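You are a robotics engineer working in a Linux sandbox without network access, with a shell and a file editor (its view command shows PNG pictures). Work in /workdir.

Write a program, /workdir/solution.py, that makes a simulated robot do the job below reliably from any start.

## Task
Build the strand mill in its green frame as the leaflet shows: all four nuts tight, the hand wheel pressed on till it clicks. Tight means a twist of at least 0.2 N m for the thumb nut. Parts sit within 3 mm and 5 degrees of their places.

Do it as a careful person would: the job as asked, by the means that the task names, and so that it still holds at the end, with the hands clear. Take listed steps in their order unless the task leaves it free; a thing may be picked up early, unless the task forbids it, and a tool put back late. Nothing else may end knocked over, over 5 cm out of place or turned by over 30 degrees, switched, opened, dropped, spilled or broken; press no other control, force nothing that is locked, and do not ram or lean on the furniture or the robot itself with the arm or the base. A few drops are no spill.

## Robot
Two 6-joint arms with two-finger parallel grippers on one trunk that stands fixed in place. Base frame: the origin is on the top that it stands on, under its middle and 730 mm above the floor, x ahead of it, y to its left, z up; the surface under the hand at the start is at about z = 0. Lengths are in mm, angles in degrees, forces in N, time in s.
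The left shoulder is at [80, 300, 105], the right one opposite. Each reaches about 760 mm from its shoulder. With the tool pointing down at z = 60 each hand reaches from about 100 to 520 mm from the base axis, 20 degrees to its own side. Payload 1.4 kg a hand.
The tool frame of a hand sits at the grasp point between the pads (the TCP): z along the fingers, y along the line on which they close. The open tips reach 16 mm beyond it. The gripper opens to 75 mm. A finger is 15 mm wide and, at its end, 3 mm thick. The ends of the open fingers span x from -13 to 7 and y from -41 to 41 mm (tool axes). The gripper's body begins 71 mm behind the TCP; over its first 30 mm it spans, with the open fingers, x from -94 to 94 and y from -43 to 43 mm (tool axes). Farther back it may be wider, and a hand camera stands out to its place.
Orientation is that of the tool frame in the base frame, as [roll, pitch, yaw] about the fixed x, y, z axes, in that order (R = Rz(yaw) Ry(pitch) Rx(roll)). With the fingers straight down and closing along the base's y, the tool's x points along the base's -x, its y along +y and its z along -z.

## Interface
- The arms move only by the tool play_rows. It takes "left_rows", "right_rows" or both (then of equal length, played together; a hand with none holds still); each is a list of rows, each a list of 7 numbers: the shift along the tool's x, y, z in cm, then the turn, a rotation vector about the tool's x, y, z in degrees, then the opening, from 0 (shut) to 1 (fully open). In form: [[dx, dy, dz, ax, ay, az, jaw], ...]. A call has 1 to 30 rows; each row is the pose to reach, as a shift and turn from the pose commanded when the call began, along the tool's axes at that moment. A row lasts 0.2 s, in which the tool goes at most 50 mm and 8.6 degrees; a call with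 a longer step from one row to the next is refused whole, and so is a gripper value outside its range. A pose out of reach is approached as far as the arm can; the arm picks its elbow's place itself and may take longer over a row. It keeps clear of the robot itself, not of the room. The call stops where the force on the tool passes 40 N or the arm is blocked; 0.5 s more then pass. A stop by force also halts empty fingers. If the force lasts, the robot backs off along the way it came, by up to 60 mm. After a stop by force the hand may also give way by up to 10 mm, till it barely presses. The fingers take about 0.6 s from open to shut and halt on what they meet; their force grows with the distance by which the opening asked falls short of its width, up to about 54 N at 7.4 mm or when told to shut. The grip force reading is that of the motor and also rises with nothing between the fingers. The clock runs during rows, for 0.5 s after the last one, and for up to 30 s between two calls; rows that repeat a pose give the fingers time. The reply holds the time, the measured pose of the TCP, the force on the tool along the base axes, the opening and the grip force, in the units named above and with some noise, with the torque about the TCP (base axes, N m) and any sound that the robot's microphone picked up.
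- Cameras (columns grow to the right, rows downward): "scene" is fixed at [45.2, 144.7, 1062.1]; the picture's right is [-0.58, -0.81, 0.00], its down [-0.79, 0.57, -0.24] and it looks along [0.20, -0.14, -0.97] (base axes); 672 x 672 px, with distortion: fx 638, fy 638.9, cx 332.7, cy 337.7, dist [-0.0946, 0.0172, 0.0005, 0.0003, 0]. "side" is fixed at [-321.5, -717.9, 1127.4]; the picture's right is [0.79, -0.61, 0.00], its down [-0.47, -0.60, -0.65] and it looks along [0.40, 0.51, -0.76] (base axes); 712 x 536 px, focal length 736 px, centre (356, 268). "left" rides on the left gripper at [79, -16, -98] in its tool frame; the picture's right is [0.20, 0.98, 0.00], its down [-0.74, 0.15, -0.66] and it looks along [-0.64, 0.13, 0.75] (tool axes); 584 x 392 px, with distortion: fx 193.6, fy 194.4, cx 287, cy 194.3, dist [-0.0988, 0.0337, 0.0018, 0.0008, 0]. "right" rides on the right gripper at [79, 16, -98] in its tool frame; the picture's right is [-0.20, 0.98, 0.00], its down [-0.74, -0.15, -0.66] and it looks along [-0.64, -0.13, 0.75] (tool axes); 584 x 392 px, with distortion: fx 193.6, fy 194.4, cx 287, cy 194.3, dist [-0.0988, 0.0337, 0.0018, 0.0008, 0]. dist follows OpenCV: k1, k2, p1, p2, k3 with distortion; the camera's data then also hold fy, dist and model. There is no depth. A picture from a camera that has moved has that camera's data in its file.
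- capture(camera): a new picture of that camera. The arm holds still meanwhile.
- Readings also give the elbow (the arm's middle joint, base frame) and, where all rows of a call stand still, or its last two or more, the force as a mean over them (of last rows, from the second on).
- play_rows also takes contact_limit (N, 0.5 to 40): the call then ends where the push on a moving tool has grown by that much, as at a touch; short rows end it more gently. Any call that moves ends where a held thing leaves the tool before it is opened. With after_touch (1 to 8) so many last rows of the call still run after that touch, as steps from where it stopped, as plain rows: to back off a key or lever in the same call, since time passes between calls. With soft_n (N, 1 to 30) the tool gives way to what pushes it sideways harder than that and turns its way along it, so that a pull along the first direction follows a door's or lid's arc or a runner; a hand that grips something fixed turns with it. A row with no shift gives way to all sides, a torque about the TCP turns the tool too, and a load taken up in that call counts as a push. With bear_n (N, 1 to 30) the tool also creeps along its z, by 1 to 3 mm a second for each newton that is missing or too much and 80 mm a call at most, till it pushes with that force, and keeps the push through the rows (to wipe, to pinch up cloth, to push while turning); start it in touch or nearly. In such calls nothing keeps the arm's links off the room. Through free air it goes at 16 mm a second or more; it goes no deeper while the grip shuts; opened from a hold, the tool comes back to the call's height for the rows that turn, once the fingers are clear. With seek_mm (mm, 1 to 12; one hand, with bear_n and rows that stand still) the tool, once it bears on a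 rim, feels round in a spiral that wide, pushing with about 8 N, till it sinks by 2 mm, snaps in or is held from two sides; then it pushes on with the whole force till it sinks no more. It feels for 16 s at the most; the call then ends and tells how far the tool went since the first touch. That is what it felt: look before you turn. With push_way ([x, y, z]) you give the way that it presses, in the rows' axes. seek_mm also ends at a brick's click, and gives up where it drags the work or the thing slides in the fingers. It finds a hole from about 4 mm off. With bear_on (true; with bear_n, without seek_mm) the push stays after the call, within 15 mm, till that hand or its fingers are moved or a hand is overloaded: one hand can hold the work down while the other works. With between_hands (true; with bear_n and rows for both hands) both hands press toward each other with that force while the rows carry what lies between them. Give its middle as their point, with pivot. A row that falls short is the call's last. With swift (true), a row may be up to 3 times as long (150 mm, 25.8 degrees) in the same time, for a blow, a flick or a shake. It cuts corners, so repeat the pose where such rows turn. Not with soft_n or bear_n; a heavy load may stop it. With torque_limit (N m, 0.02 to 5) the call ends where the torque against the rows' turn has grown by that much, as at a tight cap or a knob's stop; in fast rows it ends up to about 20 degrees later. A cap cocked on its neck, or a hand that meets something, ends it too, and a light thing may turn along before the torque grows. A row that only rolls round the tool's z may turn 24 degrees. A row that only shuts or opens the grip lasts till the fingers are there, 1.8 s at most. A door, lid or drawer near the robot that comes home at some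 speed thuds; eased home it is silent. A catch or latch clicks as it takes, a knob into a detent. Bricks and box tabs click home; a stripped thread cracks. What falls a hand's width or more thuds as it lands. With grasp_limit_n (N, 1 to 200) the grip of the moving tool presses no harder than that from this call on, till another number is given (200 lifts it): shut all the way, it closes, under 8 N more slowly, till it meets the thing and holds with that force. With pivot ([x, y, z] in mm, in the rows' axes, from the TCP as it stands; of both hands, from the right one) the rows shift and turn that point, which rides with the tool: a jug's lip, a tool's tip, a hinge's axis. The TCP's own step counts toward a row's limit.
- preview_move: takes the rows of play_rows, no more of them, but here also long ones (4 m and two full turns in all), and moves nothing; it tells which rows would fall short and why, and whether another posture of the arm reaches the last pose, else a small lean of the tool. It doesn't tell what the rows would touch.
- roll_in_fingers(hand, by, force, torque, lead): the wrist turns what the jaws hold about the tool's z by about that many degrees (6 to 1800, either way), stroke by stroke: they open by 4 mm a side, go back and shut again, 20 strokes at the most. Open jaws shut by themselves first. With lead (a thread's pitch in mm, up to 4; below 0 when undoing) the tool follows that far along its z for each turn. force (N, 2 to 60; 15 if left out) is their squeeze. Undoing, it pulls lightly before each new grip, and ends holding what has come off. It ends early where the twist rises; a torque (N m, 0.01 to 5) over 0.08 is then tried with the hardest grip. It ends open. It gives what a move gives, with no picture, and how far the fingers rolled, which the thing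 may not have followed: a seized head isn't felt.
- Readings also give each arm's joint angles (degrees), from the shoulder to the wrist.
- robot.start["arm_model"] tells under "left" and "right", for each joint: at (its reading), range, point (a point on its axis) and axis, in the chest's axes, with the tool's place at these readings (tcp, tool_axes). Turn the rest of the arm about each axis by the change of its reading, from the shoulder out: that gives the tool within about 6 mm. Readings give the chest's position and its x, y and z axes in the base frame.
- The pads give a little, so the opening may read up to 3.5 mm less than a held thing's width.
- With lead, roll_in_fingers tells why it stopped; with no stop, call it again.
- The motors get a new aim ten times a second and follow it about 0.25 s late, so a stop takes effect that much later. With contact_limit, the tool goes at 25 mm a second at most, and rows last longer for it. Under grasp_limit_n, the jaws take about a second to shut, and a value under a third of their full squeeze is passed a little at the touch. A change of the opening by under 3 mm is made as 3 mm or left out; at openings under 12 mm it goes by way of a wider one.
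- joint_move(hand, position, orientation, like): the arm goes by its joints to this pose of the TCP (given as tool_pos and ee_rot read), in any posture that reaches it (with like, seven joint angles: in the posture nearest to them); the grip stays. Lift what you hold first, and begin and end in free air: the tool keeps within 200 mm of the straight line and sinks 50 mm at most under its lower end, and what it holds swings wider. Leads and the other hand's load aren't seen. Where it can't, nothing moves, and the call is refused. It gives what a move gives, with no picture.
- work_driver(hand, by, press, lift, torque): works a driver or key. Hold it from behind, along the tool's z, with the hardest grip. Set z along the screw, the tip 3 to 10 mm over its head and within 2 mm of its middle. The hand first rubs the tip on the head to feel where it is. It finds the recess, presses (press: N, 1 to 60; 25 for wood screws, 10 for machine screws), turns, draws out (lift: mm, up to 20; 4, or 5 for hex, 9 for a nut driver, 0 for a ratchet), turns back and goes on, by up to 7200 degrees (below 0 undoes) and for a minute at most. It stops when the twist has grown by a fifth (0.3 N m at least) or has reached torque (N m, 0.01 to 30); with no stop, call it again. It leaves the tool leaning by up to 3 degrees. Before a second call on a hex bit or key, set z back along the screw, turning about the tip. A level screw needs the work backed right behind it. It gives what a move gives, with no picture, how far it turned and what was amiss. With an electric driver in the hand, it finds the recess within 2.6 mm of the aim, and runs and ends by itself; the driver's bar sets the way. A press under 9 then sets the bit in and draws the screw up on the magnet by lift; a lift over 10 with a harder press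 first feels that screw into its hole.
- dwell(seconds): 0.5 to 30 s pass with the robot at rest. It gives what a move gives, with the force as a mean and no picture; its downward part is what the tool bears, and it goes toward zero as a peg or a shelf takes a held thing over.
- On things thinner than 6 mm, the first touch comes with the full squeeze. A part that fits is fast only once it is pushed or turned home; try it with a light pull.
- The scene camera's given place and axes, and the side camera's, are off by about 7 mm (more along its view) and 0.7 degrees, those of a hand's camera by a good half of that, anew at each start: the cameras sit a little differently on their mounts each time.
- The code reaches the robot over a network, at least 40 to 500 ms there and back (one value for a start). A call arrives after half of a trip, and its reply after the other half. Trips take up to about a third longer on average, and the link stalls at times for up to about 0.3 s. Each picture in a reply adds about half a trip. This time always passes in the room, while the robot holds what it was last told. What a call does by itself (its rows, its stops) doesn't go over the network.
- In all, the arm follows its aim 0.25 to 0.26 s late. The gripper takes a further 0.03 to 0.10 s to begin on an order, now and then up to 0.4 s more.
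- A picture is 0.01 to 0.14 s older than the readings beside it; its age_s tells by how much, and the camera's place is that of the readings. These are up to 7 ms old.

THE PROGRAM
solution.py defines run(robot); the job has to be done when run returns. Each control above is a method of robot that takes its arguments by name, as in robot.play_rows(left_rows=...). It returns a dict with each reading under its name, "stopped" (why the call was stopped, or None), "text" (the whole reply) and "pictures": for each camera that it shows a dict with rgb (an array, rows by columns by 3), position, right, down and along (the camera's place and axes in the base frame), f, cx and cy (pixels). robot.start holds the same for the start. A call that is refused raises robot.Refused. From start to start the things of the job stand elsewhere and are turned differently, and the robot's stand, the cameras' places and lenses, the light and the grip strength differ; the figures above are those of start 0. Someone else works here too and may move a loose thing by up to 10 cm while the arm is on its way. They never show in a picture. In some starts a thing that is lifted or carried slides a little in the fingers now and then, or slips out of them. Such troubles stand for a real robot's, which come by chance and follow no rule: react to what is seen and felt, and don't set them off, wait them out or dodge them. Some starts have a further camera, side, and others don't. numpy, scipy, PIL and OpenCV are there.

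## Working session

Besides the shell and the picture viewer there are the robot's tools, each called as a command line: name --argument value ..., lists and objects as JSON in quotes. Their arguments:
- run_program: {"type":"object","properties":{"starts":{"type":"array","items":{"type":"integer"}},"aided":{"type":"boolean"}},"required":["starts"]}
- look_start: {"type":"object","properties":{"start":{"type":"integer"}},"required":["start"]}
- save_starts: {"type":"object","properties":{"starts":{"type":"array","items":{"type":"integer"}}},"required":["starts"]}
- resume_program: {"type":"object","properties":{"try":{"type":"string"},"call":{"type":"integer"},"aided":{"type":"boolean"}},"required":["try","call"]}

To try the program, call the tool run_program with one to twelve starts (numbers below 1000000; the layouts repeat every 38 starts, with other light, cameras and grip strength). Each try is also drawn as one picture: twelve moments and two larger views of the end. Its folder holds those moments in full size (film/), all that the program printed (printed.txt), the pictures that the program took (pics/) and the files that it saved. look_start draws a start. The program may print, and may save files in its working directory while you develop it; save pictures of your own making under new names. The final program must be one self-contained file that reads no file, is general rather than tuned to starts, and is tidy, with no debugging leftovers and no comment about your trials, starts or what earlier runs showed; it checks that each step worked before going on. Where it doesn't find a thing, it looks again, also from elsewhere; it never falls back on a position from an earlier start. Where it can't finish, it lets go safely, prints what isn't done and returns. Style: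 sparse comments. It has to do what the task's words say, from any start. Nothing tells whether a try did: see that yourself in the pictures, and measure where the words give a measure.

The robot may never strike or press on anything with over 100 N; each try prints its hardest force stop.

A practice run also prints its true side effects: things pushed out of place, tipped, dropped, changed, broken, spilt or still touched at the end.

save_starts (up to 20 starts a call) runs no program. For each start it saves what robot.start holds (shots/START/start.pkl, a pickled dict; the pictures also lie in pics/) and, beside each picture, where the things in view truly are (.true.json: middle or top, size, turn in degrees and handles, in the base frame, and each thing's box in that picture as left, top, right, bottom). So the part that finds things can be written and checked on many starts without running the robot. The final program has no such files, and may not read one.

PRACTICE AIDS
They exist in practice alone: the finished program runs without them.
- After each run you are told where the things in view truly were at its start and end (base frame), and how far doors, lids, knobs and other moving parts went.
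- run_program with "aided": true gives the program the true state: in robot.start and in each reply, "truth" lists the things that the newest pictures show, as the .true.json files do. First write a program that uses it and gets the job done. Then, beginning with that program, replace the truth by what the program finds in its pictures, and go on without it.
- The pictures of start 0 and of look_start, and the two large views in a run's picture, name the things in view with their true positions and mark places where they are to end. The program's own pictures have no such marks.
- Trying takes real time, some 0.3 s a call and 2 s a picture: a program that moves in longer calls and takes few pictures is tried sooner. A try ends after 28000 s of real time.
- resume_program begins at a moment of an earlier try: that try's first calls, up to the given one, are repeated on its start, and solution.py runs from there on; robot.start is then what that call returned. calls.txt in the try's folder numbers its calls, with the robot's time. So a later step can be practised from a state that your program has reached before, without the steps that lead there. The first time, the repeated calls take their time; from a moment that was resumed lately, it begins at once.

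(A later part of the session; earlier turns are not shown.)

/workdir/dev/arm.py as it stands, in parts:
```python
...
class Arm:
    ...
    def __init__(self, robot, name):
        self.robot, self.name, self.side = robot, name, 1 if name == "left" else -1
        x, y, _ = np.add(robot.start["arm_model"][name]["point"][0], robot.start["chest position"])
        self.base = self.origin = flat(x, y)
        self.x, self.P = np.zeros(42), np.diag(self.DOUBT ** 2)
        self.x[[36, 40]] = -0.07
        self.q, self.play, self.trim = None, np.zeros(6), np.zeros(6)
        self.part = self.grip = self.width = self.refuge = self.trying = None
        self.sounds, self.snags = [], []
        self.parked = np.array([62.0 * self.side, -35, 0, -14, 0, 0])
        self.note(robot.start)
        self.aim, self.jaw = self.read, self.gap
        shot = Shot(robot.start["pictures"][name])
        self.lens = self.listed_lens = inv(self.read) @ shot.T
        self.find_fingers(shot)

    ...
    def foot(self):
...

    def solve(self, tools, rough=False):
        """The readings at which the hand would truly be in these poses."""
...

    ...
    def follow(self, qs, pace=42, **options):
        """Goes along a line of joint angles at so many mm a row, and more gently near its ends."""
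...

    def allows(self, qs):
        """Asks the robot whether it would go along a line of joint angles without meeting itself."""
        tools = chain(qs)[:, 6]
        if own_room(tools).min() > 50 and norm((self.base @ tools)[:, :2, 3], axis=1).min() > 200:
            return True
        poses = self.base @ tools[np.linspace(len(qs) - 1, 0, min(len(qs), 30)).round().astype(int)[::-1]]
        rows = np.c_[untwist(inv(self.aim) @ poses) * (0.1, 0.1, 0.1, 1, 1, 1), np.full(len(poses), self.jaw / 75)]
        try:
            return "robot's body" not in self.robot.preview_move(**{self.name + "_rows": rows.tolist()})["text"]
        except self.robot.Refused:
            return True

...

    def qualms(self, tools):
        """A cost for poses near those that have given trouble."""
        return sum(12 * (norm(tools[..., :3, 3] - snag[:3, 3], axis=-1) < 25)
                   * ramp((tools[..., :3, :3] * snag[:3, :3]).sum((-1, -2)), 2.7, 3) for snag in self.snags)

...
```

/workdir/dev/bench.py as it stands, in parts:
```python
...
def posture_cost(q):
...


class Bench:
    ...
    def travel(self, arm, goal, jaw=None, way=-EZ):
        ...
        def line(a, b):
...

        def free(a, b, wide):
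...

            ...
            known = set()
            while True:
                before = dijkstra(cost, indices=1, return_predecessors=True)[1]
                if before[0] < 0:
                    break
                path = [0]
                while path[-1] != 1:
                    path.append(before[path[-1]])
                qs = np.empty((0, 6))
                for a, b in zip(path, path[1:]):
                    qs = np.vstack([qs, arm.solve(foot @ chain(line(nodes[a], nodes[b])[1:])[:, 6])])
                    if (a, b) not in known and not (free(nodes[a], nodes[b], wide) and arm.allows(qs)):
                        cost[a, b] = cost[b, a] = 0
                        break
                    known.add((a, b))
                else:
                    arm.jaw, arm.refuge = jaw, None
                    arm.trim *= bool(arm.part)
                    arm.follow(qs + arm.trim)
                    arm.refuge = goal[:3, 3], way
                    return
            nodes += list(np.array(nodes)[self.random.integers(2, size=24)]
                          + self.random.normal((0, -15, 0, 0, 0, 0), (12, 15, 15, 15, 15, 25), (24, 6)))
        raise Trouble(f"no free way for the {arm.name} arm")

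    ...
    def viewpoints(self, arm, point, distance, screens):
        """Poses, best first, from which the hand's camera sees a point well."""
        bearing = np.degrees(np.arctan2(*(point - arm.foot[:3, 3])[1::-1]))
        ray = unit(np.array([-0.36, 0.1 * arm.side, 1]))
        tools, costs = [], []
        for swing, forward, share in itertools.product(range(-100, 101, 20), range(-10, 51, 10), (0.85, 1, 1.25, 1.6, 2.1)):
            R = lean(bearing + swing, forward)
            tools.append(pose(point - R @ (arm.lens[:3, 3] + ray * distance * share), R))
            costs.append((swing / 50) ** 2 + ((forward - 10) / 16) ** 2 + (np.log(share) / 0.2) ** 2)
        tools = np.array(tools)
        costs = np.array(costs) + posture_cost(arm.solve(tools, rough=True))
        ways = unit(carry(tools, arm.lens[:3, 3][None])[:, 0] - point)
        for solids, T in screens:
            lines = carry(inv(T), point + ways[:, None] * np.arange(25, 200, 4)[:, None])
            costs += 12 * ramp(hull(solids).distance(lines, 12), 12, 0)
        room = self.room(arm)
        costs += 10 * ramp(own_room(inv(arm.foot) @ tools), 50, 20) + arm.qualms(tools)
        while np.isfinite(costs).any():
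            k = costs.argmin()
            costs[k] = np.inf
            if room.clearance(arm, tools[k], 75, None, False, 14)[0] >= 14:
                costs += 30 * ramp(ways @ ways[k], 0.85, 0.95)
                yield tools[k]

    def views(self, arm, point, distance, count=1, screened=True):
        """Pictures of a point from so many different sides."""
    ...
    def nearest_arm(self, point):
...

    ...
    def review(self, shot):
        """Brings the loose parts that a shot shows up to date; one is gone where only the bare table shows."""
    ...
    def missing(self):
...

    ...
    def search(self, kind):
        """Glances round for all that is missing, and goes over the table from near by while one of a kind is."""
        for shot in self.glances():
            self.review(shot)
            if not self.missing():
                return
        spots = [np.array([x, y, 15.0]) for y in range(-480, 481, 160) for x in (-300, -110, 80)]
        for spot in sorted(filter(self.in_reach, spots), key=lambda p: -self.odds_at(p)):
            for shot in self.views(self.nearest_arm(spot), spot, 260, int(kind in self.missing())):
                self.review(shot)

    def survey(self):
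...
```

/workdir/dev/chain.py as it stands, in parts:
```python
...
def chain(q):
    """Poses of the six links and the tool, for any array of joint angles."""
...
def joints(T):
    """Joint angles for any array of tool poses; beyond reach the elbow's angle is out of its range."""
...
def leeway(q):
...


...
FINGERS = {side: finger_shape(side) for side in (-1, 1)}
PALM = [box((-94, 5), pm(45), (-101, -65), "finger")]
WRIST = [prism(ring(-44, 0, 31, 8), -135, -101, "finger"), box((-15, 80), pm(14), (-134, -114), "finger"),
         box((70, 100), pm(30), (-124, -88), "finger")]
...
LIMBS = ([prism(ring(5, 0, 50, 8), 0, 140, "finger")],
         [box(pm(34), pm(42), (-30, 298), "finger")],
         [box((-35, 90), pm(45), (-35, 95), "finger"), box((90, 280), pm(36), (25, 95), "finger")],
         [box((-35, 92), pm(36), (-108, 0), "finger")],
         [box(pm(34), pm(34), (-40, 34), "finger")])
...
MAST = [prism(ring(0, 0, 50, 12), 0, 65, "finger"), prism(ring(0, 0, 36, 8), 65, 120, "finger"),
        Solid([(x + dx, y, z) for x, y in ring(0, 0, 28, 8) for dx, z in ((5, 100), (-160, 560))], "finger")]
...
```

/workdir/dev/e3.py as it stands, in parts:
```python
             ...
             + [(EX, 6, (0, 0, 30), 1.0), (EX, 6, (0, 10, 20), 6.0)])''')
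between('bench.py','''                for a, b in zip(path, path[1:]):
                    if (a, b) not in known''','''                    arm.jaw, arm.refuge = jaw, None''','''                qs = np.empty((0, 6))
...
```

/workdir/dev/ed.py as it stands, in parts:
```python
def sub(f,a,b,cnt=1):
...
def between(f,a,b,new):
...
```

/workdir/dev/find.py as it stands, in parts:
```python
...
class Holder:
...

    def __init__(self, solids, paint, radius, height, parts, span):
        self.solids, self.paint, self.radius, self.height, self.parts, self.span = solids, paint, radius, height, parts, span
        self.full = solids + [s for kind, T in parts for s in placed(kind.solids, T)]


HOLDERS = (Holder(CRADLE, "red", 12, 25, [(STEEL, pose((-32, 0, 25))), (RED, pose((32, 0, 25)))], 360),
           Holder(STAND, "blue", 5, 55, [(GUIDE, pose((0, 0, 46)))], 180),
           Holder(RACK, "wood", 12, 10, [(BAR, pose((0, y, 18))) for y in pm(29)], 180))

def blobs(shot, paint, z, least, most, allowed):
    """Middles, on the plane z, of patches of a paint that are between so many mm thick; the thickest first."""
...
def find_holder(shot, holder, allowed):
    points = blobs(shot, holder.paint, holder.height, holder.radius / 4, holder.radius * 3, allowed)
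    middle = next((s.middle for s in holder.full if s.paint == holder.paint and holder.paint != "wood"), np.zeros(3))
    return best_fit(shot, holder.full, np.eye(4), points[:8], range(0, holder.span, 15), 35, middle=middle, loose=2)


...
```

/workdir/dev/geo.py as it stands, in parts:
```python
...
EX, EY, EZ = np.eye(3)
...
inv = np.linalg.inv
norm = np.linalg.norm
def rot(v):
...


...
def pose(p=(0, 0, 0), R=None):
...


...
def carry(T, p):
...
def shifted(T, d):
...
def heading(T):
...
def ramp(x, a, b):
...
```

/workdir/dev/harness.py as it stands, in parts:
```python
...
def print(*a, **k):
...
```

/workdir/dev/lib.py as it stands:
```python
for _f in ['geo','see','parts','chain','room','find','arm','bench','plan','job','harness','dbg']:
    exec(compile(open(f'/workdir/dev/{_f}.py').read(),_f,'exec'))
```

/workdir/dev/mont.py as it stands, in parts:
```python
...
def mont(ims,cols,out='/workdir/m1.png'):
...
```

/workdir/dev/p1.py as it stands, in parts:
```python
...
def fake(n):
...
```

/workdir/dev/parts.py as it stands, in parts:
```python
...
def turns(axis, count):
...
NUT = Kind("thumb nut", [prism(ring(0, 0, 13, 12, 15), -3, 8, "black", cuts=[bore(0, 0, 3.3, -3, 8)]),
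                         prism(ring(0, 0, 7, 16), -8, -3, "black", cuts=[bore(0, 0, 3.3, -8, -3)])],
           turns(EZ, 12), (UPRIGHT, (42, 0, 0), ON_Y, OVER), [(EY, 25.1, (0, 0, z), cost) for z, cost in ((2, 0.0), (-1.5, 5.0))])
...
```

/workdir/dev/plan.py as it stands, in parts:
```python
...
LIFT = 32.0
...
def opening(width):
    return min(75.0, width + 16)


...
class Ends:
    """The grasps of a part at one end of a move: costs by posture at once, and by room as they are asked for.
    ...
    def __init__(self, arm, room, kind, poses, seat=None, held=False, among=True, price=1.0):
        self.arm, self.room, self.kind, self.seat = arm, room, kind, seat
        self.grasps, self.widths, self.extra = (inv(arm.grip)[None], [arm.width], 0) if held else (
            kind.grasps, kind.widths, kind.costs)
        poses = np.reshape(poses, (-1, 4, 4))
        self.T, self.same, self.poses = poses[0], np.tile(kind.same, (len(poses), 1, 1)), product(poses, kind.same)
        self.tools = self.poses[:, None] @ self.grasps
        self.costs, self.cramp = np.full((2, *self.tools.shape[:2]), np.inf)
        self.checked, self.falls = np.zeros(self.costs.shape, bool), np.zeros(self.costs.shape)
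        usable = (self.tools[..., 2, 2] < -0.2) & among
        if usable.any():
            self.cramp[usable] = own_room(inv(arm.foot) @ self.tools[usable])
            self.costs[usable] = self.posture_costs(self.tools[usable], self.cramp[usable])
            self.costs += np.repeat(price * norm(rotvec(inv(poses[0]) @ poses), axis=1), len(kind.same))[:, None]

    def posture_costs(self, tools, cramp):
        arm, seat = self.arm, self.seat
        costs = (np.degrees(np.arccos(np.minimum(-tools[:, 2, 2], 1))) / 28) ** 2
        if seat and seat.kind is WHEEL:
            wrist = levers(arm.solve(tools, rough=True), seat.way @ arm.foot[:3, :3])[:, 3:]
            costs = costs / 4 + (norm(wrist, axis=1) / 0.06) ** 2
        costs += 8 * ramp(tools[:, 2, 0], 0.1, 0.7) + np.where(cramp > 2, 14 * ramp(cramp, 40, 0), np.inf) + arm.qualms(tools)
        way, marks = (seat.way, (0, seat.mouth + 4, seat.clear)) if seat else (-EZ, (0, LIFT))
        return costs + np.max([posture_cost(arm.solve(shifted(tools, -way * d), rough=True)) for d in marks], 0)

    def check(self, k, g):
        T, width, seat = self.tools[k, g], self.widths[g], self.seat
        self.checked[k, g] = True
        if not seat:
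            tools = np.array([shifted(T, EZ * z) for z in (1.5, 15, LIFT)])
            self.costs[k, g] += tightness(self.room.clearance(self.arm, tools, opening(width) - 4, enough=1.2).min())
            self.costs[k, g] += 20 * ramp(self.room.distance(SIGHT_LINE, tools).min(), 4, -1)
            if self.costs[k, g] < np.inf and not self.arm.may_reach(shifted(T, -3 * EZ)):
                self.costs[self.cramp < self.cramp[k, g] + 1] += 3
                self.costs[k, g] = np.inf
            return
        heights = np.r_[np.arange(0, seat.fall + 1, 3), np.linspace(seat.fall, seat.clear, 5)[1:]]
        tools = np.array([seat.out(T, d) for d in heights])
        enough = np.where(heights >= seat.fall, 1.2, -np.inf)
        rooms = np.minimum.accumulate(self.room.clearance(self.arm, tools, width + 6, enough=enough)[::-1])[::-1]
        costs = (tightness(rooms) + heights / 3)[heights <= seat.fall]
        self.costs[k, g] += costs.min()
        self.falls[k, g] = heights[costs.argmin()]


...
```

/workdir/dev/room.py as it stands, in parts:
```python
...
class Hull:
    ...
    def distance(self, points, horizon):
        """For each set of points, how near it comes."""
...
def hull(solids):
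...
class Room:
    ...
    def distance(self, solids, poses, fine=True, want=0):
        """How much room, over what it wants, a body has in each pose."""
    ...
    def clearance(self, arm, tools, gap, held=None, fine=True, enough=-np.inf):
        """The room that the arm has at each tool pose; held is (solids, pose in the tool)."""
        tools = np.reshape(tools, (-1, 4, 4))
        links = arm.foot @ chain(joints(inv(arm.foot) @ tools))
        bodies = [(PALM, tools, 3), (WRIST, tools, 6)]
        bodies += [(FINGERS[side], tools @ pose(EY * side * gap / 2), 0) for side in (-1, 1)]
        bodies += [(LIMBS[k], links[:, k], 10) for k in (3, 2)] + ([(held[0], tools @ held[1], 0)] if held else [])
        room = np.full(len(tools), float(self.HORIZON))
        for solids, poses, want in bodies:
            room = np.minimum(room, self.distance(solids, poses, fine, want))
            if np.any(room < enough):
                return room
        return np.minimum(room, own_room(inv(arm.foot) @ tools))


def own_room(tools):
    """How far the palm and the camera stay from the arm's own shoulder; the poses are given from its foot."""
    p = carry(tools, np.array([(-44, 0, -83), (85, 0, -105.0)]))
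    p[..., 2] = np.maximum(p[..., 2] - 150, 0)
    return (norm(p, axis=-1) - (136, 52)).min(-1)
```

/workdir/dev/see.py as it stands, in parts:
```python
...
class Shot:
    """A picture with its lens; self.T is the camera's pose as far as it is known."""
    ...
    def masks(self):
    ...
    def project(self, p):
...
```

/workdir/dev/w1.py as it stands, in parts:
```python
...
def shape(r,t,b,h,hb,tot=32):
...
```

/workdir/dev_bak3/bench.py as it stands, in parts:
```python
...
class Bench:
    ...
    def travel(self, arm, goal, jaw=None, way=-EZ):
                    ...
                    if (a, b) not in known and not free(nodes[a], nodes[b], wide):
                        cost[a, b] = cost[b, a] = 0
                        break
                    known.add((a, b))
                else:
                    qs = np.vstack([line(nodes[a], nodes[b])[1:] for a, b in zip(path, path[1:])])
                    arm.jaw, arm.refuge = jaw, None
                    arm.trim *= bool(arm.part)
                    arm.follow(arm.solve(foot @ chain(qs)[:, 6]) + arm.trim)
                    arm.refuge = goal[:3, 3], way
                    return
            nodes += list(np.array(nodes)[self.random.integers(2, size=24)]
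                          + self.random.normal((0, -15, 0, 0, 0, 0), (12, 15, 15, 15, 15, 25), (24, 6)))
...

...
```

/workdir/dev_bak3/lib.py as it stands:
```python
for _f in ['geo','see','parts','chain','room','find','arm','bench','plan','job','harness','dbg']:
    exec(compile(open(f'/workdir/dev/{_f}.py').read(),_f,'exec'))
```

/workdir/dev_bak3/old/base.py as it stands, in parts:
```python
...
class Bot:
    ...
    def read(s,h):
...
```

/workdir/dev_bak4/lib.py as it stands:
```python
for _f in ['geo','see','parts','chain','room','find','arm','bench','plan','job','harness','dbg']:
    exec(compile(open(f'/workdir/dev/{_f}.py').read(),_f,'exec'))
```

```bash
cd /workdir/dev && cat see.py | sed -n 1,283p | head -150; cat > h1.py <<'EOF'
exec(open('/workdir/dev/lib.py').read())
r=Run(30,18);j=r.job(min(r.check));ims=[]
for n in (3,24,27,30):
    s=Shot(r.pic(n));s.T=j.overhead.T
    uv=s.project(np.array([0,-320,50.]));x,y=uv.astype(int)
    im=r.pic(n)['rgb'][max(0,y-50):y+50,x-50:x+50,::-1]
    m=np.uint8(s.masks['blue'][max(0,y-50):y+50,x-50:x+50]*255)
    ims+= [cv2.resize(im,None,fx=3.5,fy=3.5),cv2.resize(np.dstack([m]*3),None,fx=3.5,fy=3.5)]
    h=HOLDERS[1];print(blobs(s,'blue',55,1.25,15,lambda p:True))
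    f=find_holder(s,h,lambda p:True);print(n,f and (f.place[:3,3],heading(f.place),f.score,f.share))
mont(ims,4)
EOF
python3 h1.py
```

```text
# ---------------------------------------------------------------- pictures

PAINTS = ("green", "brass", "black", "steel", "red", "blue", "brown", "wood", "finger")


def likeness(rgb):
    """How much each colour (scaled so that the table is 1) looks like each paint."""
    logs = np.log(rgb + 0.04)
    u, v = logs[..., 0] - logs[..., 1], logs[..., 2] - logs[..., 1]
    light, strength, hue = rgb.mean(-1), np.hypot(u, v), np.degrees(np.arctan2(-v, u))

    def tint(middle, width, faint, full):
        return ramp(strength, faint, full) * ramp(np.abs((hue - middle + 180) % 360 - 180), width + 5, width - 5)

    grey = ramp(np.hypot(u, v - 0.03), 0.3, 0.15)
    dark = grey * ramp(light, 0.62, 0.42)
    brass = np.maximum(tint(80, 20, 0.25, 0.5), tint(90, 16, 0.13, 0.2) * ramp(light, 1.02, 1.12))
    return np.stack([tint(160, 38, 0.11, 0.22), brass, dark, grey * ramp(light, 0.15, 0.3),
                     tint(8, 18, 0.3, 0.55), tint(-120, 28, 0.18, 0.35), tint(40, 14, 0.15, 0.28),
                     tint(59, 16, 0.13, 0.24), dark], -1)


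def edge_field(image):
    """The direction of the edge at each pixel as a doubled angle, with a strength of up to 1."""
    down, across = np.gradient(np.log(cv2.GaussianBlur(image, (0, 0), 0.9) + 0.1), axis=(0, 1))
    field = (across + 1j * down) ** 2
    field /= np.abs(field) + 0.02 ** 2
    return np.dstack([field.real, field.imag]).astype(np.float32)


class Shot:
    """A picture with its lens; self.T is the camera's pose as far as it is known."""

    def __init__(self, picture):
        axes = np.column_stack([picture[k] for k in ("right", "down", "along")])
        u, _, vt = np.linalg.svd(axes)
        self.T = pose(picture["position"], u @ vt)
        self.focal = np.array([picture["f"], picture.get("fy", picture["f"])])
        self.centre = np.array([picture["cx"], picture["cy"]]) - 0.5
        self.dist = np.array(picture.get("dist", np.zeros(5)), float)
        rgb = np.asarray(picture["rgb"], np.float32)
        self.size = np.array(rgb.shape[1::-1])
        some = rgb[::4, ::4].reshape(-1, 3) + 1
        pale = some[some.min(1) > 0.7 * some.max(1)]
        pale = pale[pale[:, 1] >= 0.55 * np.percentile(pale[:, 1], 90)]
        self.rgb = rgb / np.median(pale, axis=0)
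        self.hidden = np.zeros(rgb.shape[:2], bool)

    @cached_property
    def masks(self):
        return dict(zip(PAINTS, likeness(cv2.GaussianBlur(self.rgb, (0, 0), 0.6)).astype(np.float32).transpose(2, 0, 1)))

    @cached_property
    def edges(self):
        return edge_field(self.rgb.mean(2))

    def pixels(self, p):
        """Pixels of points given in the camera's axes."""
        xy = p[..., :2] / np.maximum(p[..., 2:], 1e-3)
        xy = xy * np.minimum(1, 2.2 / np.maximum(norm(xy, axis=-1, keepdims=True), 1e-9))
        x, y = xy[..., 0], xy[..., 1]
        k1, k2, p1, p2, k3 = self.dist
        r = x * x + y * y
        bent = np.stack([x * k + 2 * p1 * x * y + p2 * (r + 2 * x * x),
                         y * k + p1 * (r + 2 * y * y) + 2 * p2 * x * y], -1)
        return bent * self.focal + self.centre

    def project(self, p):
        return self.pixels(carry(inv(self.T), p))

    def rays(self, uv):
        """Unit rays, in the camera's axes, through pixels."""
        uv = np.asarray(uv, float)
        ray = np.concatenate([(uv - self.centre) / self.focal, np.ones_like(uv[..., :1])], -1)
        for _ in range(12):
            ray[..., :2] += 0.8 * (uv - self.pixels(ray)) / self.focal
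        return unit(ray)

    def on_plane(self, uv, z):
        ray = self.rays(uv) @ self.T[:3, :3].T
        return self.T[:3, 3] + ray * (z - self.T[2, 3]) / np.minimum(ray[..., 2:], -1e-3)

    def shows(self, uv, margin=3):
        return ((uv >= margin) & (uv <= self.size - 1 - margin)).all(-1)

    def colours(self, uv, image=None):
        uv = np.asarray(uv, np.float32)
        image = self.rgb if image is None else image
        if not uv.size:
            return np.zeros(uv.shape[:-1] + image.shape[2:])
        grid = uv.reshape(len(uv), -1, 2)
        out = cv2.remap(image, grid[..., 0], grid[..., 1], cv2.INTER_CUBIC, borderMode=cv2.BORDER_REPLICATE)
        return np.maximum(out, 0).reshape(uv.shape[:-1] + image.shape[2:])


def cast(scene, rays):
    """Depth, normal, paint and item that unit rays meet in a scene of (solids, pose in the camera)."""
    depth, normal = np.full(len(rays), np.inf), np.zeros((len(rays), 3))
    paint, item = np.full(len(rays), -1), np.full(len(rays), -1)
    for i, (solids, T) in enumerate(scene):
        eye, local = inv(T)[:3, 3], rays @ T[:3, :3]
        for solid in solids:
            to = solid.middle - eye
            near = np.flatnonzero(to @ to - (local @ to) ** 2 < solid.radius ** 2)
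            if len(near):
                t, n = solid.hit(eye, local[near])
                closer = t < depth[near]
                k = near[closer]
                depth[k], normal[k] = t[closer], n[closer] @ T[:3, :3].T
                paint[k], item[k] = PAINTS.index(solid.paint), i
    return depth, normal, paint, item


class Outline:
    """Points along the edges of one item of a scene that a shot should show."""

    def __init__(self, shot, scene, index, spacing=2.5):
        solids, T = scene[index]
        eye = inv(T)[:3, 3]
        parts = [(s, s.bevel, 1) for s in solids] + [(c, 0.0, -1) for s in solids for c in s.cuts]
        a, b, n, m = np.concatenate([s.edges for s, _, _ in parts]).transpose(1, 0, 2)
        bevel, sign, source = np.concatenate([[(r, g, i)] * len(s.edges) for i, (s, r, g) in enumerate(parts)]).T
        facing_n, facing_m = ((eye - a) * n).sum(1) > 0, ((eye - a) * m).sum(1) > 0
        rim, sharp = facing_n != facing_m, (n * m).sum(1) < 0.8
        wanted = np.where(sign > 0, rim | sharp & facing_n, sharp)
        length = norm(b - a, axis=1) * shot.focal[0] / np.maximum(norm((a + b) / 2 - eye, axis=1), 30)
        count = np.ceil(length / spacing).astype(int) * wanted
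        e = np.repeat(np.arange(len(a)), count)
        share = (np.arange(len(e)) - (np.cumsum(count) - count)[e] + 0.5) / count[e]
        p, along = a[e] + (b - a)[e] * share[:, None], unit(b - a)[e]
        seen = shot.shows(shot.pixels(carry(T, p))) & (carry(T, p)[:, 2] > 12)
        e, p, along = e[seen], p[seen], along[seen]
        across = unit(np.cross(along, p - eye))
        across *= np.where((across * (n + m)[e]).sum(1) < 0, -1, 1)[:, None]
        far = norm(p - eye, axis=1)
        pixel = (far / shot.focal[0])[:, None]
        rays = np.concatenate([unit(carry(T, p + across * d)) for d in (-0.003, 0.003, -2 * pixel, 2 * pixel)])
        depth, normal, paint, item = (x.reshape(4, len(p), *x.shape[1:]) for x in cast(scene, rays))
        depth = np.minimum(depth, 1e4)
        real = (np.abs(depth[:2].min(0) - far) < 0.5) & (
            (np.abs(depth[0] - depth[1]) > 1) | ((normal[0] * normal[1]).sum(1) < 0.8) | (paint[0] != paint[1]))
        real &= (paint[0] == paint[2]) & (paint[1] == paint[3])
        inset = bevel[e] * rim[e] * sharp[e] * (np.abs((across * n[e]).sum(1)) + np.abs((across * m[e]).sum(1)) - 1)
        self.points = (p - across * np.maximum(inset, 0)[:, None])[real]
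        self.along, self.across, self.paints = along[real], across[real], paint[:2, real].T
        self.weight = np.minimum(1, length[e] / count[e] / spacing * 1.3)[real]
        self.edge, self.share, self.source = e[real], share[seen][real], source[e][real].astype(int)
        self.rim = (np.abs(depth[0] - depth[1]) > 1)[real]
[array([147.63, -31.21,  55.  ]), array([145.82,  65.43,  55.  ]), array([189.95,  18.4 ,  55.  ])]
3 None
[array([145.92, -32.59,  55.  ]), array([145.82,  65.43,  55.  ]), array([189.95,  18.4 ,  55.  ])]
24 None
[array([145.92, -32.59,  55.  ]), array([145.82,  65.43,  55.  ]), array([189.95,  18.4 ,  55.  ])]
27 None
[array([147.63, -31.21,  55.  ]), array([145.82,  65.43,  55.  ]), array([189.95,  18.4 ,  55.  ])]
30 None
```

View /workdir/m1.png

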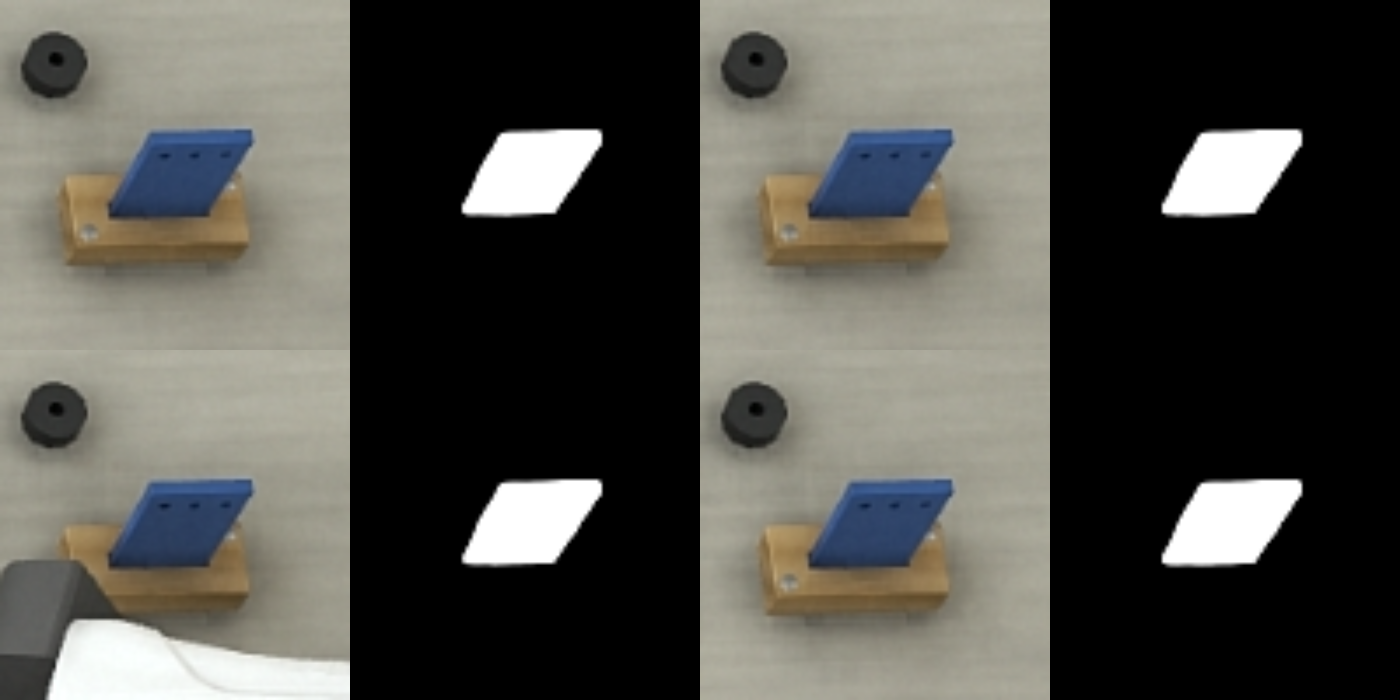

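```bash
cd /workdir/dev && cat > e4.py <<'EOF'
from ed import *
between('arm.py','    def allows(self, qs):','    def qualms','''    def own_room(self, q, gap):
        """How far the hand stays from where the robot bars it: round each foot and round its own upper arm."""
        links, span = chain(q), 2 * abs(self.base[1, 3])
        points = np.array([(0, 1, 7), (0, -1, 7), (78, -20 * self.side, -136), (-29, 0, -67)])
        points = carry(links[..., 6, :, :], points + np.multiply.outer(gap, np.outer((0.5, -0.5, 0, 0), EY)))
        upper = carry(inv(links[..., 1, :, :]), points)
        points[..., 1] = (points[..., 1] + span / 2) % span - span / 2
        rods = ((upper, EZ * 9, EZ * 264, 11), (points, EZ * 0, EZ * 116, 0), (points, (0, -85, 23), (0, 85, 23), 18))
        return np.min([norm(p - np.clip(p, lo, hi), axis=-1) + thin - (71, 71, 82, 129) for p, lo, hi, thin in rods], (0, -1))

''')
sub('arm.py','np.array([62.0 * self.side, -35, 0, -14, 0, 0])','np.array([62.0 * self.side, -5, -25, -19, 0, 0])')
s=open('room.py').read();s=s[:s.index('\n\ndef own_room(tools):')];open('room.py','w').write(s)
sub('room.py','return np.minimum(room, own_room(inv(arm.foot) @ tools))','return np.minimum(room, arm.own_room(arm.solve(tools, rough=True), gap) - 2)')
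sub('bench.py','costs += 10 * ramp(own_room(inv(arm.foot) @ tools), 50, 20) + arm.qualms(tools)','costs += 10 * ramp(arm.own_room(qs, 75), 35, 15) + arm.qualms(tools)')
sub('bench.py','''        costs = np.array(costs) + posture_cost(arm.solve(tools, rough=True))
''','''        qs = arm.solve(tools, rough=True)
        costs = np.array(costs) + posture_cost(qs)
''')
between('bench.py','''                qs = np.empty((0, 6))
''','''                    arm.jaw, arm.refuge = jaw, None''','''                for a, b in zip(path, path[1:]):
                    if (a, b) not in known and not free(nodes[a], nodes[b], wide):
                        cost[a, b] = cost[b, a] = 0
                        break
                    known.add((a, b))
                else:
                    qs = np.vstack([line(nodes[a], nodes[b])[1:] for a, b in zip(path, path[1:])])
''')
sub('bench.py','arm.follow(qs + arm.trim)','arm.follow(arm.solve(foot @ chain(qs)[:, 6]) + arm.trim)')
sub('plan.py','self.costs, self.cramp = np.full((2, *self.tools.shape[:2]), np.inf)','self.costs = np.full(self.tools.shape[:2], np.inf)')
sub('plan.py','''            self.cramp[usable] = own_room(inv(arm.foot) @ self.tools[usable])
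            self.costs[usable] = self.posture_costs(self.tools[usable], self.cramp[usable])
''','''            self.costs[usable] = self.posture_costs(self.tools[usable], (usable * self.widths)[usable])
''')
sub('plan.py','def posture_costs(self, tools, cramp):','def posture_costs(self, tools, widths):')
sub('plan.py','''        costs += 8 * ramp(tools[:, 2, 0], 0.1, 0.7) + np.where(cramp > 2, 14 * ramp(cramp, 40, 0), np.inf) + arm.qualms(tools)
''','''        cramp = arm.own_room(arm.solve(tools, rough=True), opening(widths))
        costs += 8 * ramp(tools[:, 2, 0], 0.1, 0.7) + np.where(cramp > 5, 14 * ramp(cramp, 25, 5), np.inf) + arm.qualms(tools)
''')
sub('plan.py','return min(75.0, width + 16)','return np.minimum(75.0, width + 16)')
between('plan.py','            if self.costs[k, g] < np.inf and not self.arm.may_reach','            return\n        heights','')
sub('find.py','def __init__(self, solids, paint, radius, height, parts, span):\n        self.solids, self.paint, self.radius, self.height, self.parts, self.span = solids, paint, radius, height, parts, span',
 'def __init__(self, solids, paint, height, parts, span):\n        self.solids, self.paint, self.height, self.parts, self.span = solids, paint, height, parts, span')
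sub('find.py','"red", 12, 25,','"red", 25,');sub('find.py','"blue", 5, 55,','"blue", 55,');sub('find.py','"wood", 12, 10,','"wood", 10,')
sub('find.py','holder.radius / 4, holder.radius * 3, allowed','2.5, 36, allowed')
sub('bench.py','''            for shot in self.views(self.nearest_arm(spot), spot, 260, int(kind in self.missing())):
                self.review(shot)
''','''            if not {kind, *HOLDERS} & {*self.missing()}:
                return
            for shot in self.views(self.nearest_arm(spot), spot, 260):
                self.review(shot)
''')
sub('bench.py','while one of a kind is."""','while a holder or one of a kind is."""')
EOF
python3 e4.py && grep -n "radius" find.py bench.py job.py; timeout 550 python3 p1.py 4 15 22 33 17 23 25
```

```text
4 bra:L8/21 bra:R11/18 >ste:L18 ste:L6/6 spa:L2/3 spa:L3/3 red:L1 bra:L3/6 bra:L5/9 cla:L6/6 cla:L7/6 thu:L4 thu:L7 thu:R8 thu:---- han:R9 str:R3 13s
15 bra:L8/9 >bra:L25 bra:L8/21 >ste:L18 ste:L6/6 spa:R14/3 >spa:L27 spa:L2/3 red:L1 bra:L3/6 bra:L21/6 cla:L6/6 cla:L7/6 thu:L4 thu:L5 thu:L5 thu:R40 han:R9 str:L4 11s
22 bra:L9/9 bra:L22/21 >ste:L18 ste:L6/6 spa:L2/3 spa:L3/3 red:L1 bra:L3/6 bra:L5/9 cla:L6/6 cla:L7/6 thu:L4 thu:L5 thu:L5 >thu:R63 thu:L5 han:R9 str:R4 16s
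33 bra:L9/21 bra:L10/21 >ste:L18 ste:L6/6 spa:L3/3 >spa:L47 spa:L3/3 red:L1 bra:L3/6 bra:L5/9 cla:L6/6 cla:L7/6 thu:L4 thu:L5 thu:L5 thu:L5 han:R11 str:R4 8s
17 bra:L9/21 bra:R9/21 ste:L6/3 spa:L3/3 spa:R3/3 red:L1 bra:L5/9 bra:R7/9 cla:R7/6 cla:R9 thu:L5 thu:R5 thu:R6 >thu:R66 thu:L5 han:R11 str:R3 8s
23 bra:L10/21 >bra:L21 bra:L9/21 >ste:L18 ste:L6/6 spa:L2/3 >spa:L22 spa:L3/3 red:L1 bra:L3/6 bra:L7/9 cla:L6/6 cla:L7/6 thu:L4 thu:L5 thu:L5 thu:R8 han:R12 str:R4 12s
25 bra:L9/21 bra:L9/21 >ste:L18 ste:L6/6 spa:L2/3 spa:L3/3 red:L1 bra:L3/6 bra:L5/9 cla:L6/6 cla:L7/6 thu:L5 thu:R8 thu:R29 >thu:L35 thu:L5 han:R9 str:R4 26s
```

```bash
cd /workdir/dev && cat > p5.py <<'EOF'
exec(open('p1.py').read().split("if __name__")[0])
for n in (4,22,17,15):
    b=fake(n);L=b.arms[0]
    part=min([p for p in b.parts if p.kind is NUT],key=lambda p:norm(carry(L.base@inv(L.foot),p.T[:3,3])-(50,-150,0)))
    room=b.room(L,[part]);e=Ends(L,room,NUT,part.T)
    print(n,np.isfinite(e.costs).sum(),np.sort(e.costs.ravel())[:3])
    names=['frame']+['beyond']*4+['thing']*(len(room.items)-5-12)+['mast','footL','footR','l0','l1','l2','l3','l4','f','f','palm','wrist'][:12]
    names=['frame']+['beyond']*4+['thing']*(len(room.items)-5-13)+['mast','footL','footR','l0','l1','l2','l3','l4','f','f','palm','wrist','leaf']
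    res=[]
    for i in np.argsort(e.costs.ravel())[:300:12]:
        k,g=divmod(i,e.costs.shape[1]);T=e.tools[k,g];tools=np.array([shifted(T,EZ*z) for z in (1.5,15,LIFT)])
        links=L.foot@chain(joints(inv(L.foot)@tools));worst=(99,)
        for bn,solids,poses,want in [('palm',PALM,tools,3),('wrist',WRIST,tools,6),('l3',LIMBS[3],links[:,3],10),('l2',LIMBS[2],links[:,2],10)]+[('fing',FINGERS[s],tools@pose(EY*s*18),0) for s in (-1,1)]:
            for it,nm in zip(range(len(room.items)),names):
                o,into,pad=room.items[it];d=min(o.distance(carry(into,carry(poses,hull(solids).wires[True])),200).min(),hull(solids).distance(carry(inv(poses),room.corners[it]),200).min())-pad-want
                worst=min(worst,(round(float(d)),bn,nm))
        print('  %.1f'%e.costs[k,g],L.solve(T,True).round(),worst)
EOF
python3 p5.py | awk 'NR%26<9'
```

```text
4 20 [11.15 11.3  11.62]
  11.1 [-102.   18.   41. -113.   32.   21.] (-53, 'wrist', 'mast')
  13.8 [-100.   18.   34.  -98.   28.   24.] (-53, 'wrist', 'mast')
  inf [ -97.  132.  -76. -221.   27.  120.] (-57, 'l2', 'mast')
  inf [ -97.   38.  -11.  -27.   -0. -117.] (-21, 'wrist', 'l1')
  inf [ -87.   61.  -52.   10.  -23. -131.] (-77, 'l3', 'l1')
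  inf [ -76.   64.  -46.   11.  -55. -124.] (0, 'palm', 'l1')
  inf [-71.  95. -76.  71. -67. 180.] (-12, 'l2', 'thing')
  inf [-100.  105.  -76.   69.   23.    3.] (-68, 'l2', 'mast')
22 37 [10.03 10.42 10.46]
  10.0 [-110.   28.   21.  -83.   53.   49.] (-42, 'l3', 'mast')
  12.7 [-105.   26.   52. -150.   31.    9.] (-60, 'l3', 'mast')
  19.7 [ -91.   19.   51. -136.  -11.   -5.] (-42, 'wrist', 'mast')
  30.1 [-116.   65.  -30.  -13.   57.  -65.] (-33, 'l2', 'mast')
  inf [-105.   99.  -76.   59.   28.   -4.] (-68, 'l2', 'mast')
  inf [-105.   88.  -76.   37.   22.  -18.] (-64, 'l2', 'mast')
  inf [-96.  78. -76.  20.   3.  -6.] (-69, 'l3', 'l0')
  inf [ -83.  112.  -76. -277.  -36.  -18.] (-49, 'palm', 'l0')
17 6 [17.6  18.1  18.47]
  17.6 [ -83.   17.   43. -119.  -14.   -8.] (-3, 'l3', 'mast')
  inf [ -88.  129.  -76. -230.   15.  102.] (-48, 'l2', 'mast')
  inf [-99.  45. -19. -26.  15. -91.] (-24, 'l3', 'l0')
  inf [ -88.   48.  -30.  -15.  -15. -103.] (-58, 'l3', 'l1')
  inf [-76.  41. -12. -35. -45. -81.] (-18, 'wrist', 'thing')
  inf [-68.  50. -11. -31. -75. -98.] (-13, 'wrist', 'thing')
  inf [ -98.  122.  -76. -251.   39.   53.] (-50, 'l2', 'mast')
  inf [-86.  63. -57.  -6.   0.  16.] (-83, 'l3', 'l1')
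15 32 [12.67 12.89 13.38]
  12.7 [-108.   26.   25.  -95.   46.   37.] (-48, 'l3', 'mast')
  17.8 [-108.   45.  -16.  -30.   22.  -94.] (-45, 'l2', 'mast')
  23.9 [-116.   53.  -14.  -35.   52.  -84.] (-46, 'l2', 'mast')
  inf [ -89.  128.  -76. -228.  -30.  -98.] (-51, 'l2', 'mast')
  inf [-90.  47. -27. -20.   0.  98.] (-55, 'l3', 'l1')
  inf [-101.   59.  -49.    0.   28.  112.] (-36, 'l2', 'mast')
  inf [-105.   83.  -76.   47.   32.  159.] (-49, 'l2', 'mast')
  inf [ -99.   41.  -17.  -24.   -0. -133.] (-60, 'wrist', 'l0')
```

```bash
cd /workdir/dev && cat > p5.py <<'EOF'
exec(open('p1.py').read().split("if __name__")[0])
for n in (4,22,17,15):
  b=fake(n)
  for L in b.arms:
    part=min([p for p in b.parts if p.kind is NUT],key=lambda p:norm(carry(L.base@inv(L.foot),p.T[:3,3])-(50,-150,0)))
    room=b.room(L,[part])
    for skew in (0,10,20):
      Ts=(part.T@turns(EZ,72))[:,None]@np.array([pose(R=rot(EX*s)) for s in {skew,-skew}])
      tools=(Ts.reshape(-1,1,4,4)@NUT.grasps[:48]).reshape(-1,4,4);tools=tools[tools[:,2,2]<-.2]
      q=L.solve(tools,True);g=(leeway(q)>4);tools,q=tools[g],q[g]
      for gap in (41,33):
        cr=L.own_room(q,gap);k=np.flatnonzero(cr>0)
        if len(k):
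            cl=room.clearance(L,tools[k],gap);cl[cl>=np.minimum(cr[k]-2.1,23.9)]=24;k=k[cl>1.2]
        if len(k):
            j=k[cr[k].argmax()];print(n,L.name,skew,gap,len(k),'%.0f'%cr[j],q[j].round(),'lean %.0f'%np.degrees(np.arccos(-tools[j,2,2])))
EOF
python3 p5.py
```

```text
4 left 0 41 2 2 [-85.  19.  26. -85. -23. -26.] lean 45
4 left 0 33 2 2 [-85.  19.  26. -85. -23. -26.] lean 45
4 left 10 33 1 0 [-86.  23.  17. -69. -26. -55.] lean 39
4 right 0 41 8 3 [ 76.  24.  30. -18.  12. -16.] lean 38
4 right 0 33 18 4 [ 79.   9.  39. -27.   9. -21.] lean 22
4 right 10 33 4 1 [ 72.  -3.  47. -34.  14. -19.] lean 18
22 right 0 41 12 8 [127.   6.  42. -28. -11.  29.] lean 22
22 right 0 33 16 9 [127.   6.  42. -28. -11.  29.] lean 22
22 right 10 41 1 0 [125.  -2.  46. -33. -14.  14.] lean 18
22 right 10 33 5 1 [131.  -4.  49. -29.  -8.  62.] lean 18
17 right 0 41 11 7 [ 80.  10.  38. -25.   2.  -4.] lean 22
17 right 0 33 12 6 [ 80.  10.  38. -25.   2.  -4.] lean 22
17 right 10 41 1 0 [ 79.   4.  41. -27.  -3. -26.] lean 18
17 right 10 33 2 0 [ 63.   6.  43. -28.  14.  -8.] lean 25
15 right 0 41 9 7 [128.   5.  43. -28.  -9.  24.] lean 22
15 right 0 33 12 7 [128.   5.  43. -28.  -9.  24.] lean 22
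15 right 10 33 1 1 [127.  -0.  46. -28.  -4.  47.] lean 18
```

```bash
cd /workdir/dev && cat > p5.py <<'EOF'
exec(open('p1.py').read().split("if __name__")[0])
for n in (4,22,17,15):
  b=fake(n);L=b.arms[1]
  part=min([p for p in b.parts if p.kind is NUT],key=lambda p:norm(carry(L.base@inv(L.foot),p.T[:3,3])-(50,-150,0)))
  for pad in (15,5):
    room=b.room(L,[part]);k=[i for i,it in enumerate(room.items) if it[0] is hull(MAST)][0];room.items[k]=room.items[k][:2]+(pad,)
    for skew,up in ((0,0),(0,3),(10,3),(20,6)):
      Ts=shifted(part.T@turns(EZ,72),EZ*up)[:,None]@np.array([pose(R=rot(EX*s)) for s in {skew,-skew}])
      tools=(Ts.reshape(-1,1,4,4)@NUT.grasps[:48]).reshape(-1,4,4);tools=tools[tools[:,2,2]<-.2]
      q=L.solve(tools,True);g=(leeway(q)>4);tools,q=tools[g],q[g];o=[]
      for gap in (41,31):
        cr=L.own_room(q,gap);k=np.flatnonzero(cr>0)
        if len(k):
            cl=room.clearance(L,tools[k],gap);cl[cl>=np.minimum(cr[k]-2.1,23.9)]=24;k=k[cl>1.2]
        if len(k):
            j=k[cr[k].argmax()];o+=[gap,len(k),'cr %.0f'%cr[j],q[j].round(),'lean %.0f |'%np.degrees(np.arccos(-tools[j,2,2]))]
      print(n,pad,skew,up,*o)
EOF
python3 p5.py
```

```text
4 15 0 0 41 8 cr 3 [ 76.  24.  30. -18.  12. -16.] lean 38 | 31 22 cr 5 [ 79.   9.  39. -27.   9. -21.] lean 22 |
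4 15 0 3 41 8 cr 2 [ 76.  23.  30. -18.  12. -16.] lean 38 | 31 26 cr 5 [ 76.  23.  30. -18.  12. -16.] lean 38 |
4 15 10 3 41 12 cr 2 [ 72.  15.  36. -24.  17. -10.] lean 31 | 31 44 cr 6 [ 74.  23.  30. -18.  16.  -5.] lean 39 |
4 15 20 6 41 17 cr 7 [ 81.  -5.  45. -32.  18.  27.] lean 20 | 31 51 cr 7 [ 72.  17.  35. -22.  20.   5.] lean 36 |
4 5 0 0 41 14 cr 6 [ 83.  10.  37. -26.   6. -16.] lean 22 | 31 30 cr 7 [ 83.  10.  37. -26.   6. -16.] lean 22 |
4 5 0 3 41 18 cr 5 [ 83.  10.  37. -25.   6. -16.] lean 22 | 31 38 cr 7 [ 83.  10.  37. -25.   6. -16.] lean 22 |
4 5 10 3 41 23 cr 7 [ 83.  -5.  46. -34.  10.  -0.] lean 12 | 31 62 cr 8 [ 77.  24.  29. -17.  15.  -3.] lean 39 |
4 5 20 6 41 23 cr 11 [ 84.  -3.  44. -30.  17.  34.] lean 20 | 31 75 cr 14 [ 84.   2.  41. -28.  15.  26.] lean 21 |
22 15 0 0 41 12 cr 8 [127.   6.  42. -28. -11.  29.] lean 22 | 31 16 cr 9 [127.   6.  42. -28. -11.  29.] lean 22 |
22 15 0 3 41 18 cr 10 [128.  21.  33. -19. -14.  20.] lean 38 | 31 27 cr 11 [128.  21.  33. -19. -14.  20.] lean 38 |
22 15 10 3 41 12 cr 3 [129. -16.  55. -37. -12.  32.] lean 12 | 31 48 cr 14 [127.  14.  37. -24. -16.   9.] lean 31 |
22 15 20 6 41 6 cr 1 [136.  21.  36. -17. -15.  48.] lean 42 | 31 52 cr 14 [132.  14.  38. -24. -22.  -1.] lean 36 |
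22 5 0 0 41 17 cr 9 [124.   7.  41. -28. -10.  26.] lean 22 | 31 25 cr 11 [124.   7.  41. -28. -10.  26.] lean 22 |
22 5 0 3 41 26 cr 12 [125.  22.  32. -18. -13.  17.] lean 38 | 31 39 cr 12 [125.  22.  32. -18. -13.  17.] lean 38 |
22 5 10 3 41 15 cr 3 [129. -16.  55. -37. -12.  32.] lean 12 | 31 61 cr 15 [124.  15.  36. -23. -15.   6.] lean 31 |
22 5 20 6 41 13 cr 2 [ 80.   1.  45. -31.  20.   2.] lean 25 | 31 82 cr 15 [129.  15.  37. -23. -21.  -3.] lean 36 |
17 15 0 0 41 11 cr 7 [ 80.  10.  38. -25.   2.  -4.] lean 22 | 31 12 cr 5 [ 80.  10.  38. -25.   2.  -4.] lean 22 |
17 15 0 3 41 25 cr 7 [ 79.  25.  29. -16.   3.  -3.] lean 37 | 31 24 cr 6 [ 79.  25.  29. -16.   3.  -3.] lean 37 |
17 15 10 3 41 10 cr 3 [ 67.  -1.  45. -30.  11.  -4.] lean 18 | 31 31 cr 6 [ 72.  24.  29. -16.   9.   4.] lean 39 |
17 15 20 6 41 10 cr 2 [ 72.  13.  36. -21.  13.  20.] lean 30 | 31 21 cr 5 [ 67.  18.  34. -19.  16.  13.] lean 36 |
17 5 0 0 41 14 cr 7 [ 80.  10.  38. -25.   2.  -4.] lean 22 | 31 15 cr 5 [ 80.  10.  38. -25.   2.  -4.] lean 22 |
17 5 0 3 41 30 cr 7 [ 79.  25.  29. -16.   3.  -3.] lean 37 | 31 29 cr 6 [ 79.  25.  29. -16.   3.  -3.] lean 37 |
17 5 10 3 41 14 cr 3 [ 67.  -1.  45. -30.  11.  -4.] lean 18 | 31 41 cr 6 [ 72.  24.  29. -16.   9.   4.] lean 39 |
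17 5 20 6 41 12 cr 2 [ 72.  13.  36. -21.  13.  20.] lean 30 | 31 25 cr 5 [ 67.  18.  34. -19.  16.  13.] lean 36 |
15 15 0 0 41 9 cr 7 [128.   5.  43. -28.  -9.  24.] lean 22 | 31 12 cr 7 [128.   5.  43. -28.  -9.  24.] lean 22 |
15 15 0 3 41 16 cr 9 [128.  21.  34. -19. -12.  16.] lean 38 | 31 19 cr 9 [128.  21.  34. -19. -12.  16.] lean 38 |
15 15 10 3 41 7 cr 3 [127.   7.  41. -24.  -6.  37.] lean 25 | 31 26 cr 12 [127.  22.  33. -19. -14.   2.] lean 39 |
15 15 20 6 41 5 cr 3 [127. -10.  50. -33. -19. -20.] lean 20 | 31 19 cr 12 [133.  14.  38. -22. -20.  -5.] lean 36 |
15 5 0 0 41 12 cr 9 [126.   6.  42. -27.  -8.  21.] lean 22 | 31 15 cr 9 [126.   6.  42. -27.  -8.  21.] lean 22 |
15 5 0 3 41 23 cr 11 [126.  22.  33. -18. -10.  14.] lean 38 | 31 26 cr 10 [126.  22.  33. -18. -10.  14.] lean 38 |
15 5 10 3 41 9 cr 3 [127.   7.  41. -24.  -6.  37.] lean 25 | 31 33 cr 12 [125.  23.  32. -18. -13.   0.] lean 39 |
15 5 20 6 41 7 cr 3 [127. -10.  50. -33. -19. -20.] lean 20 | 31 30 cr 12 [133.  14.  38. -22. -20.  -5.] lean 36 |
```

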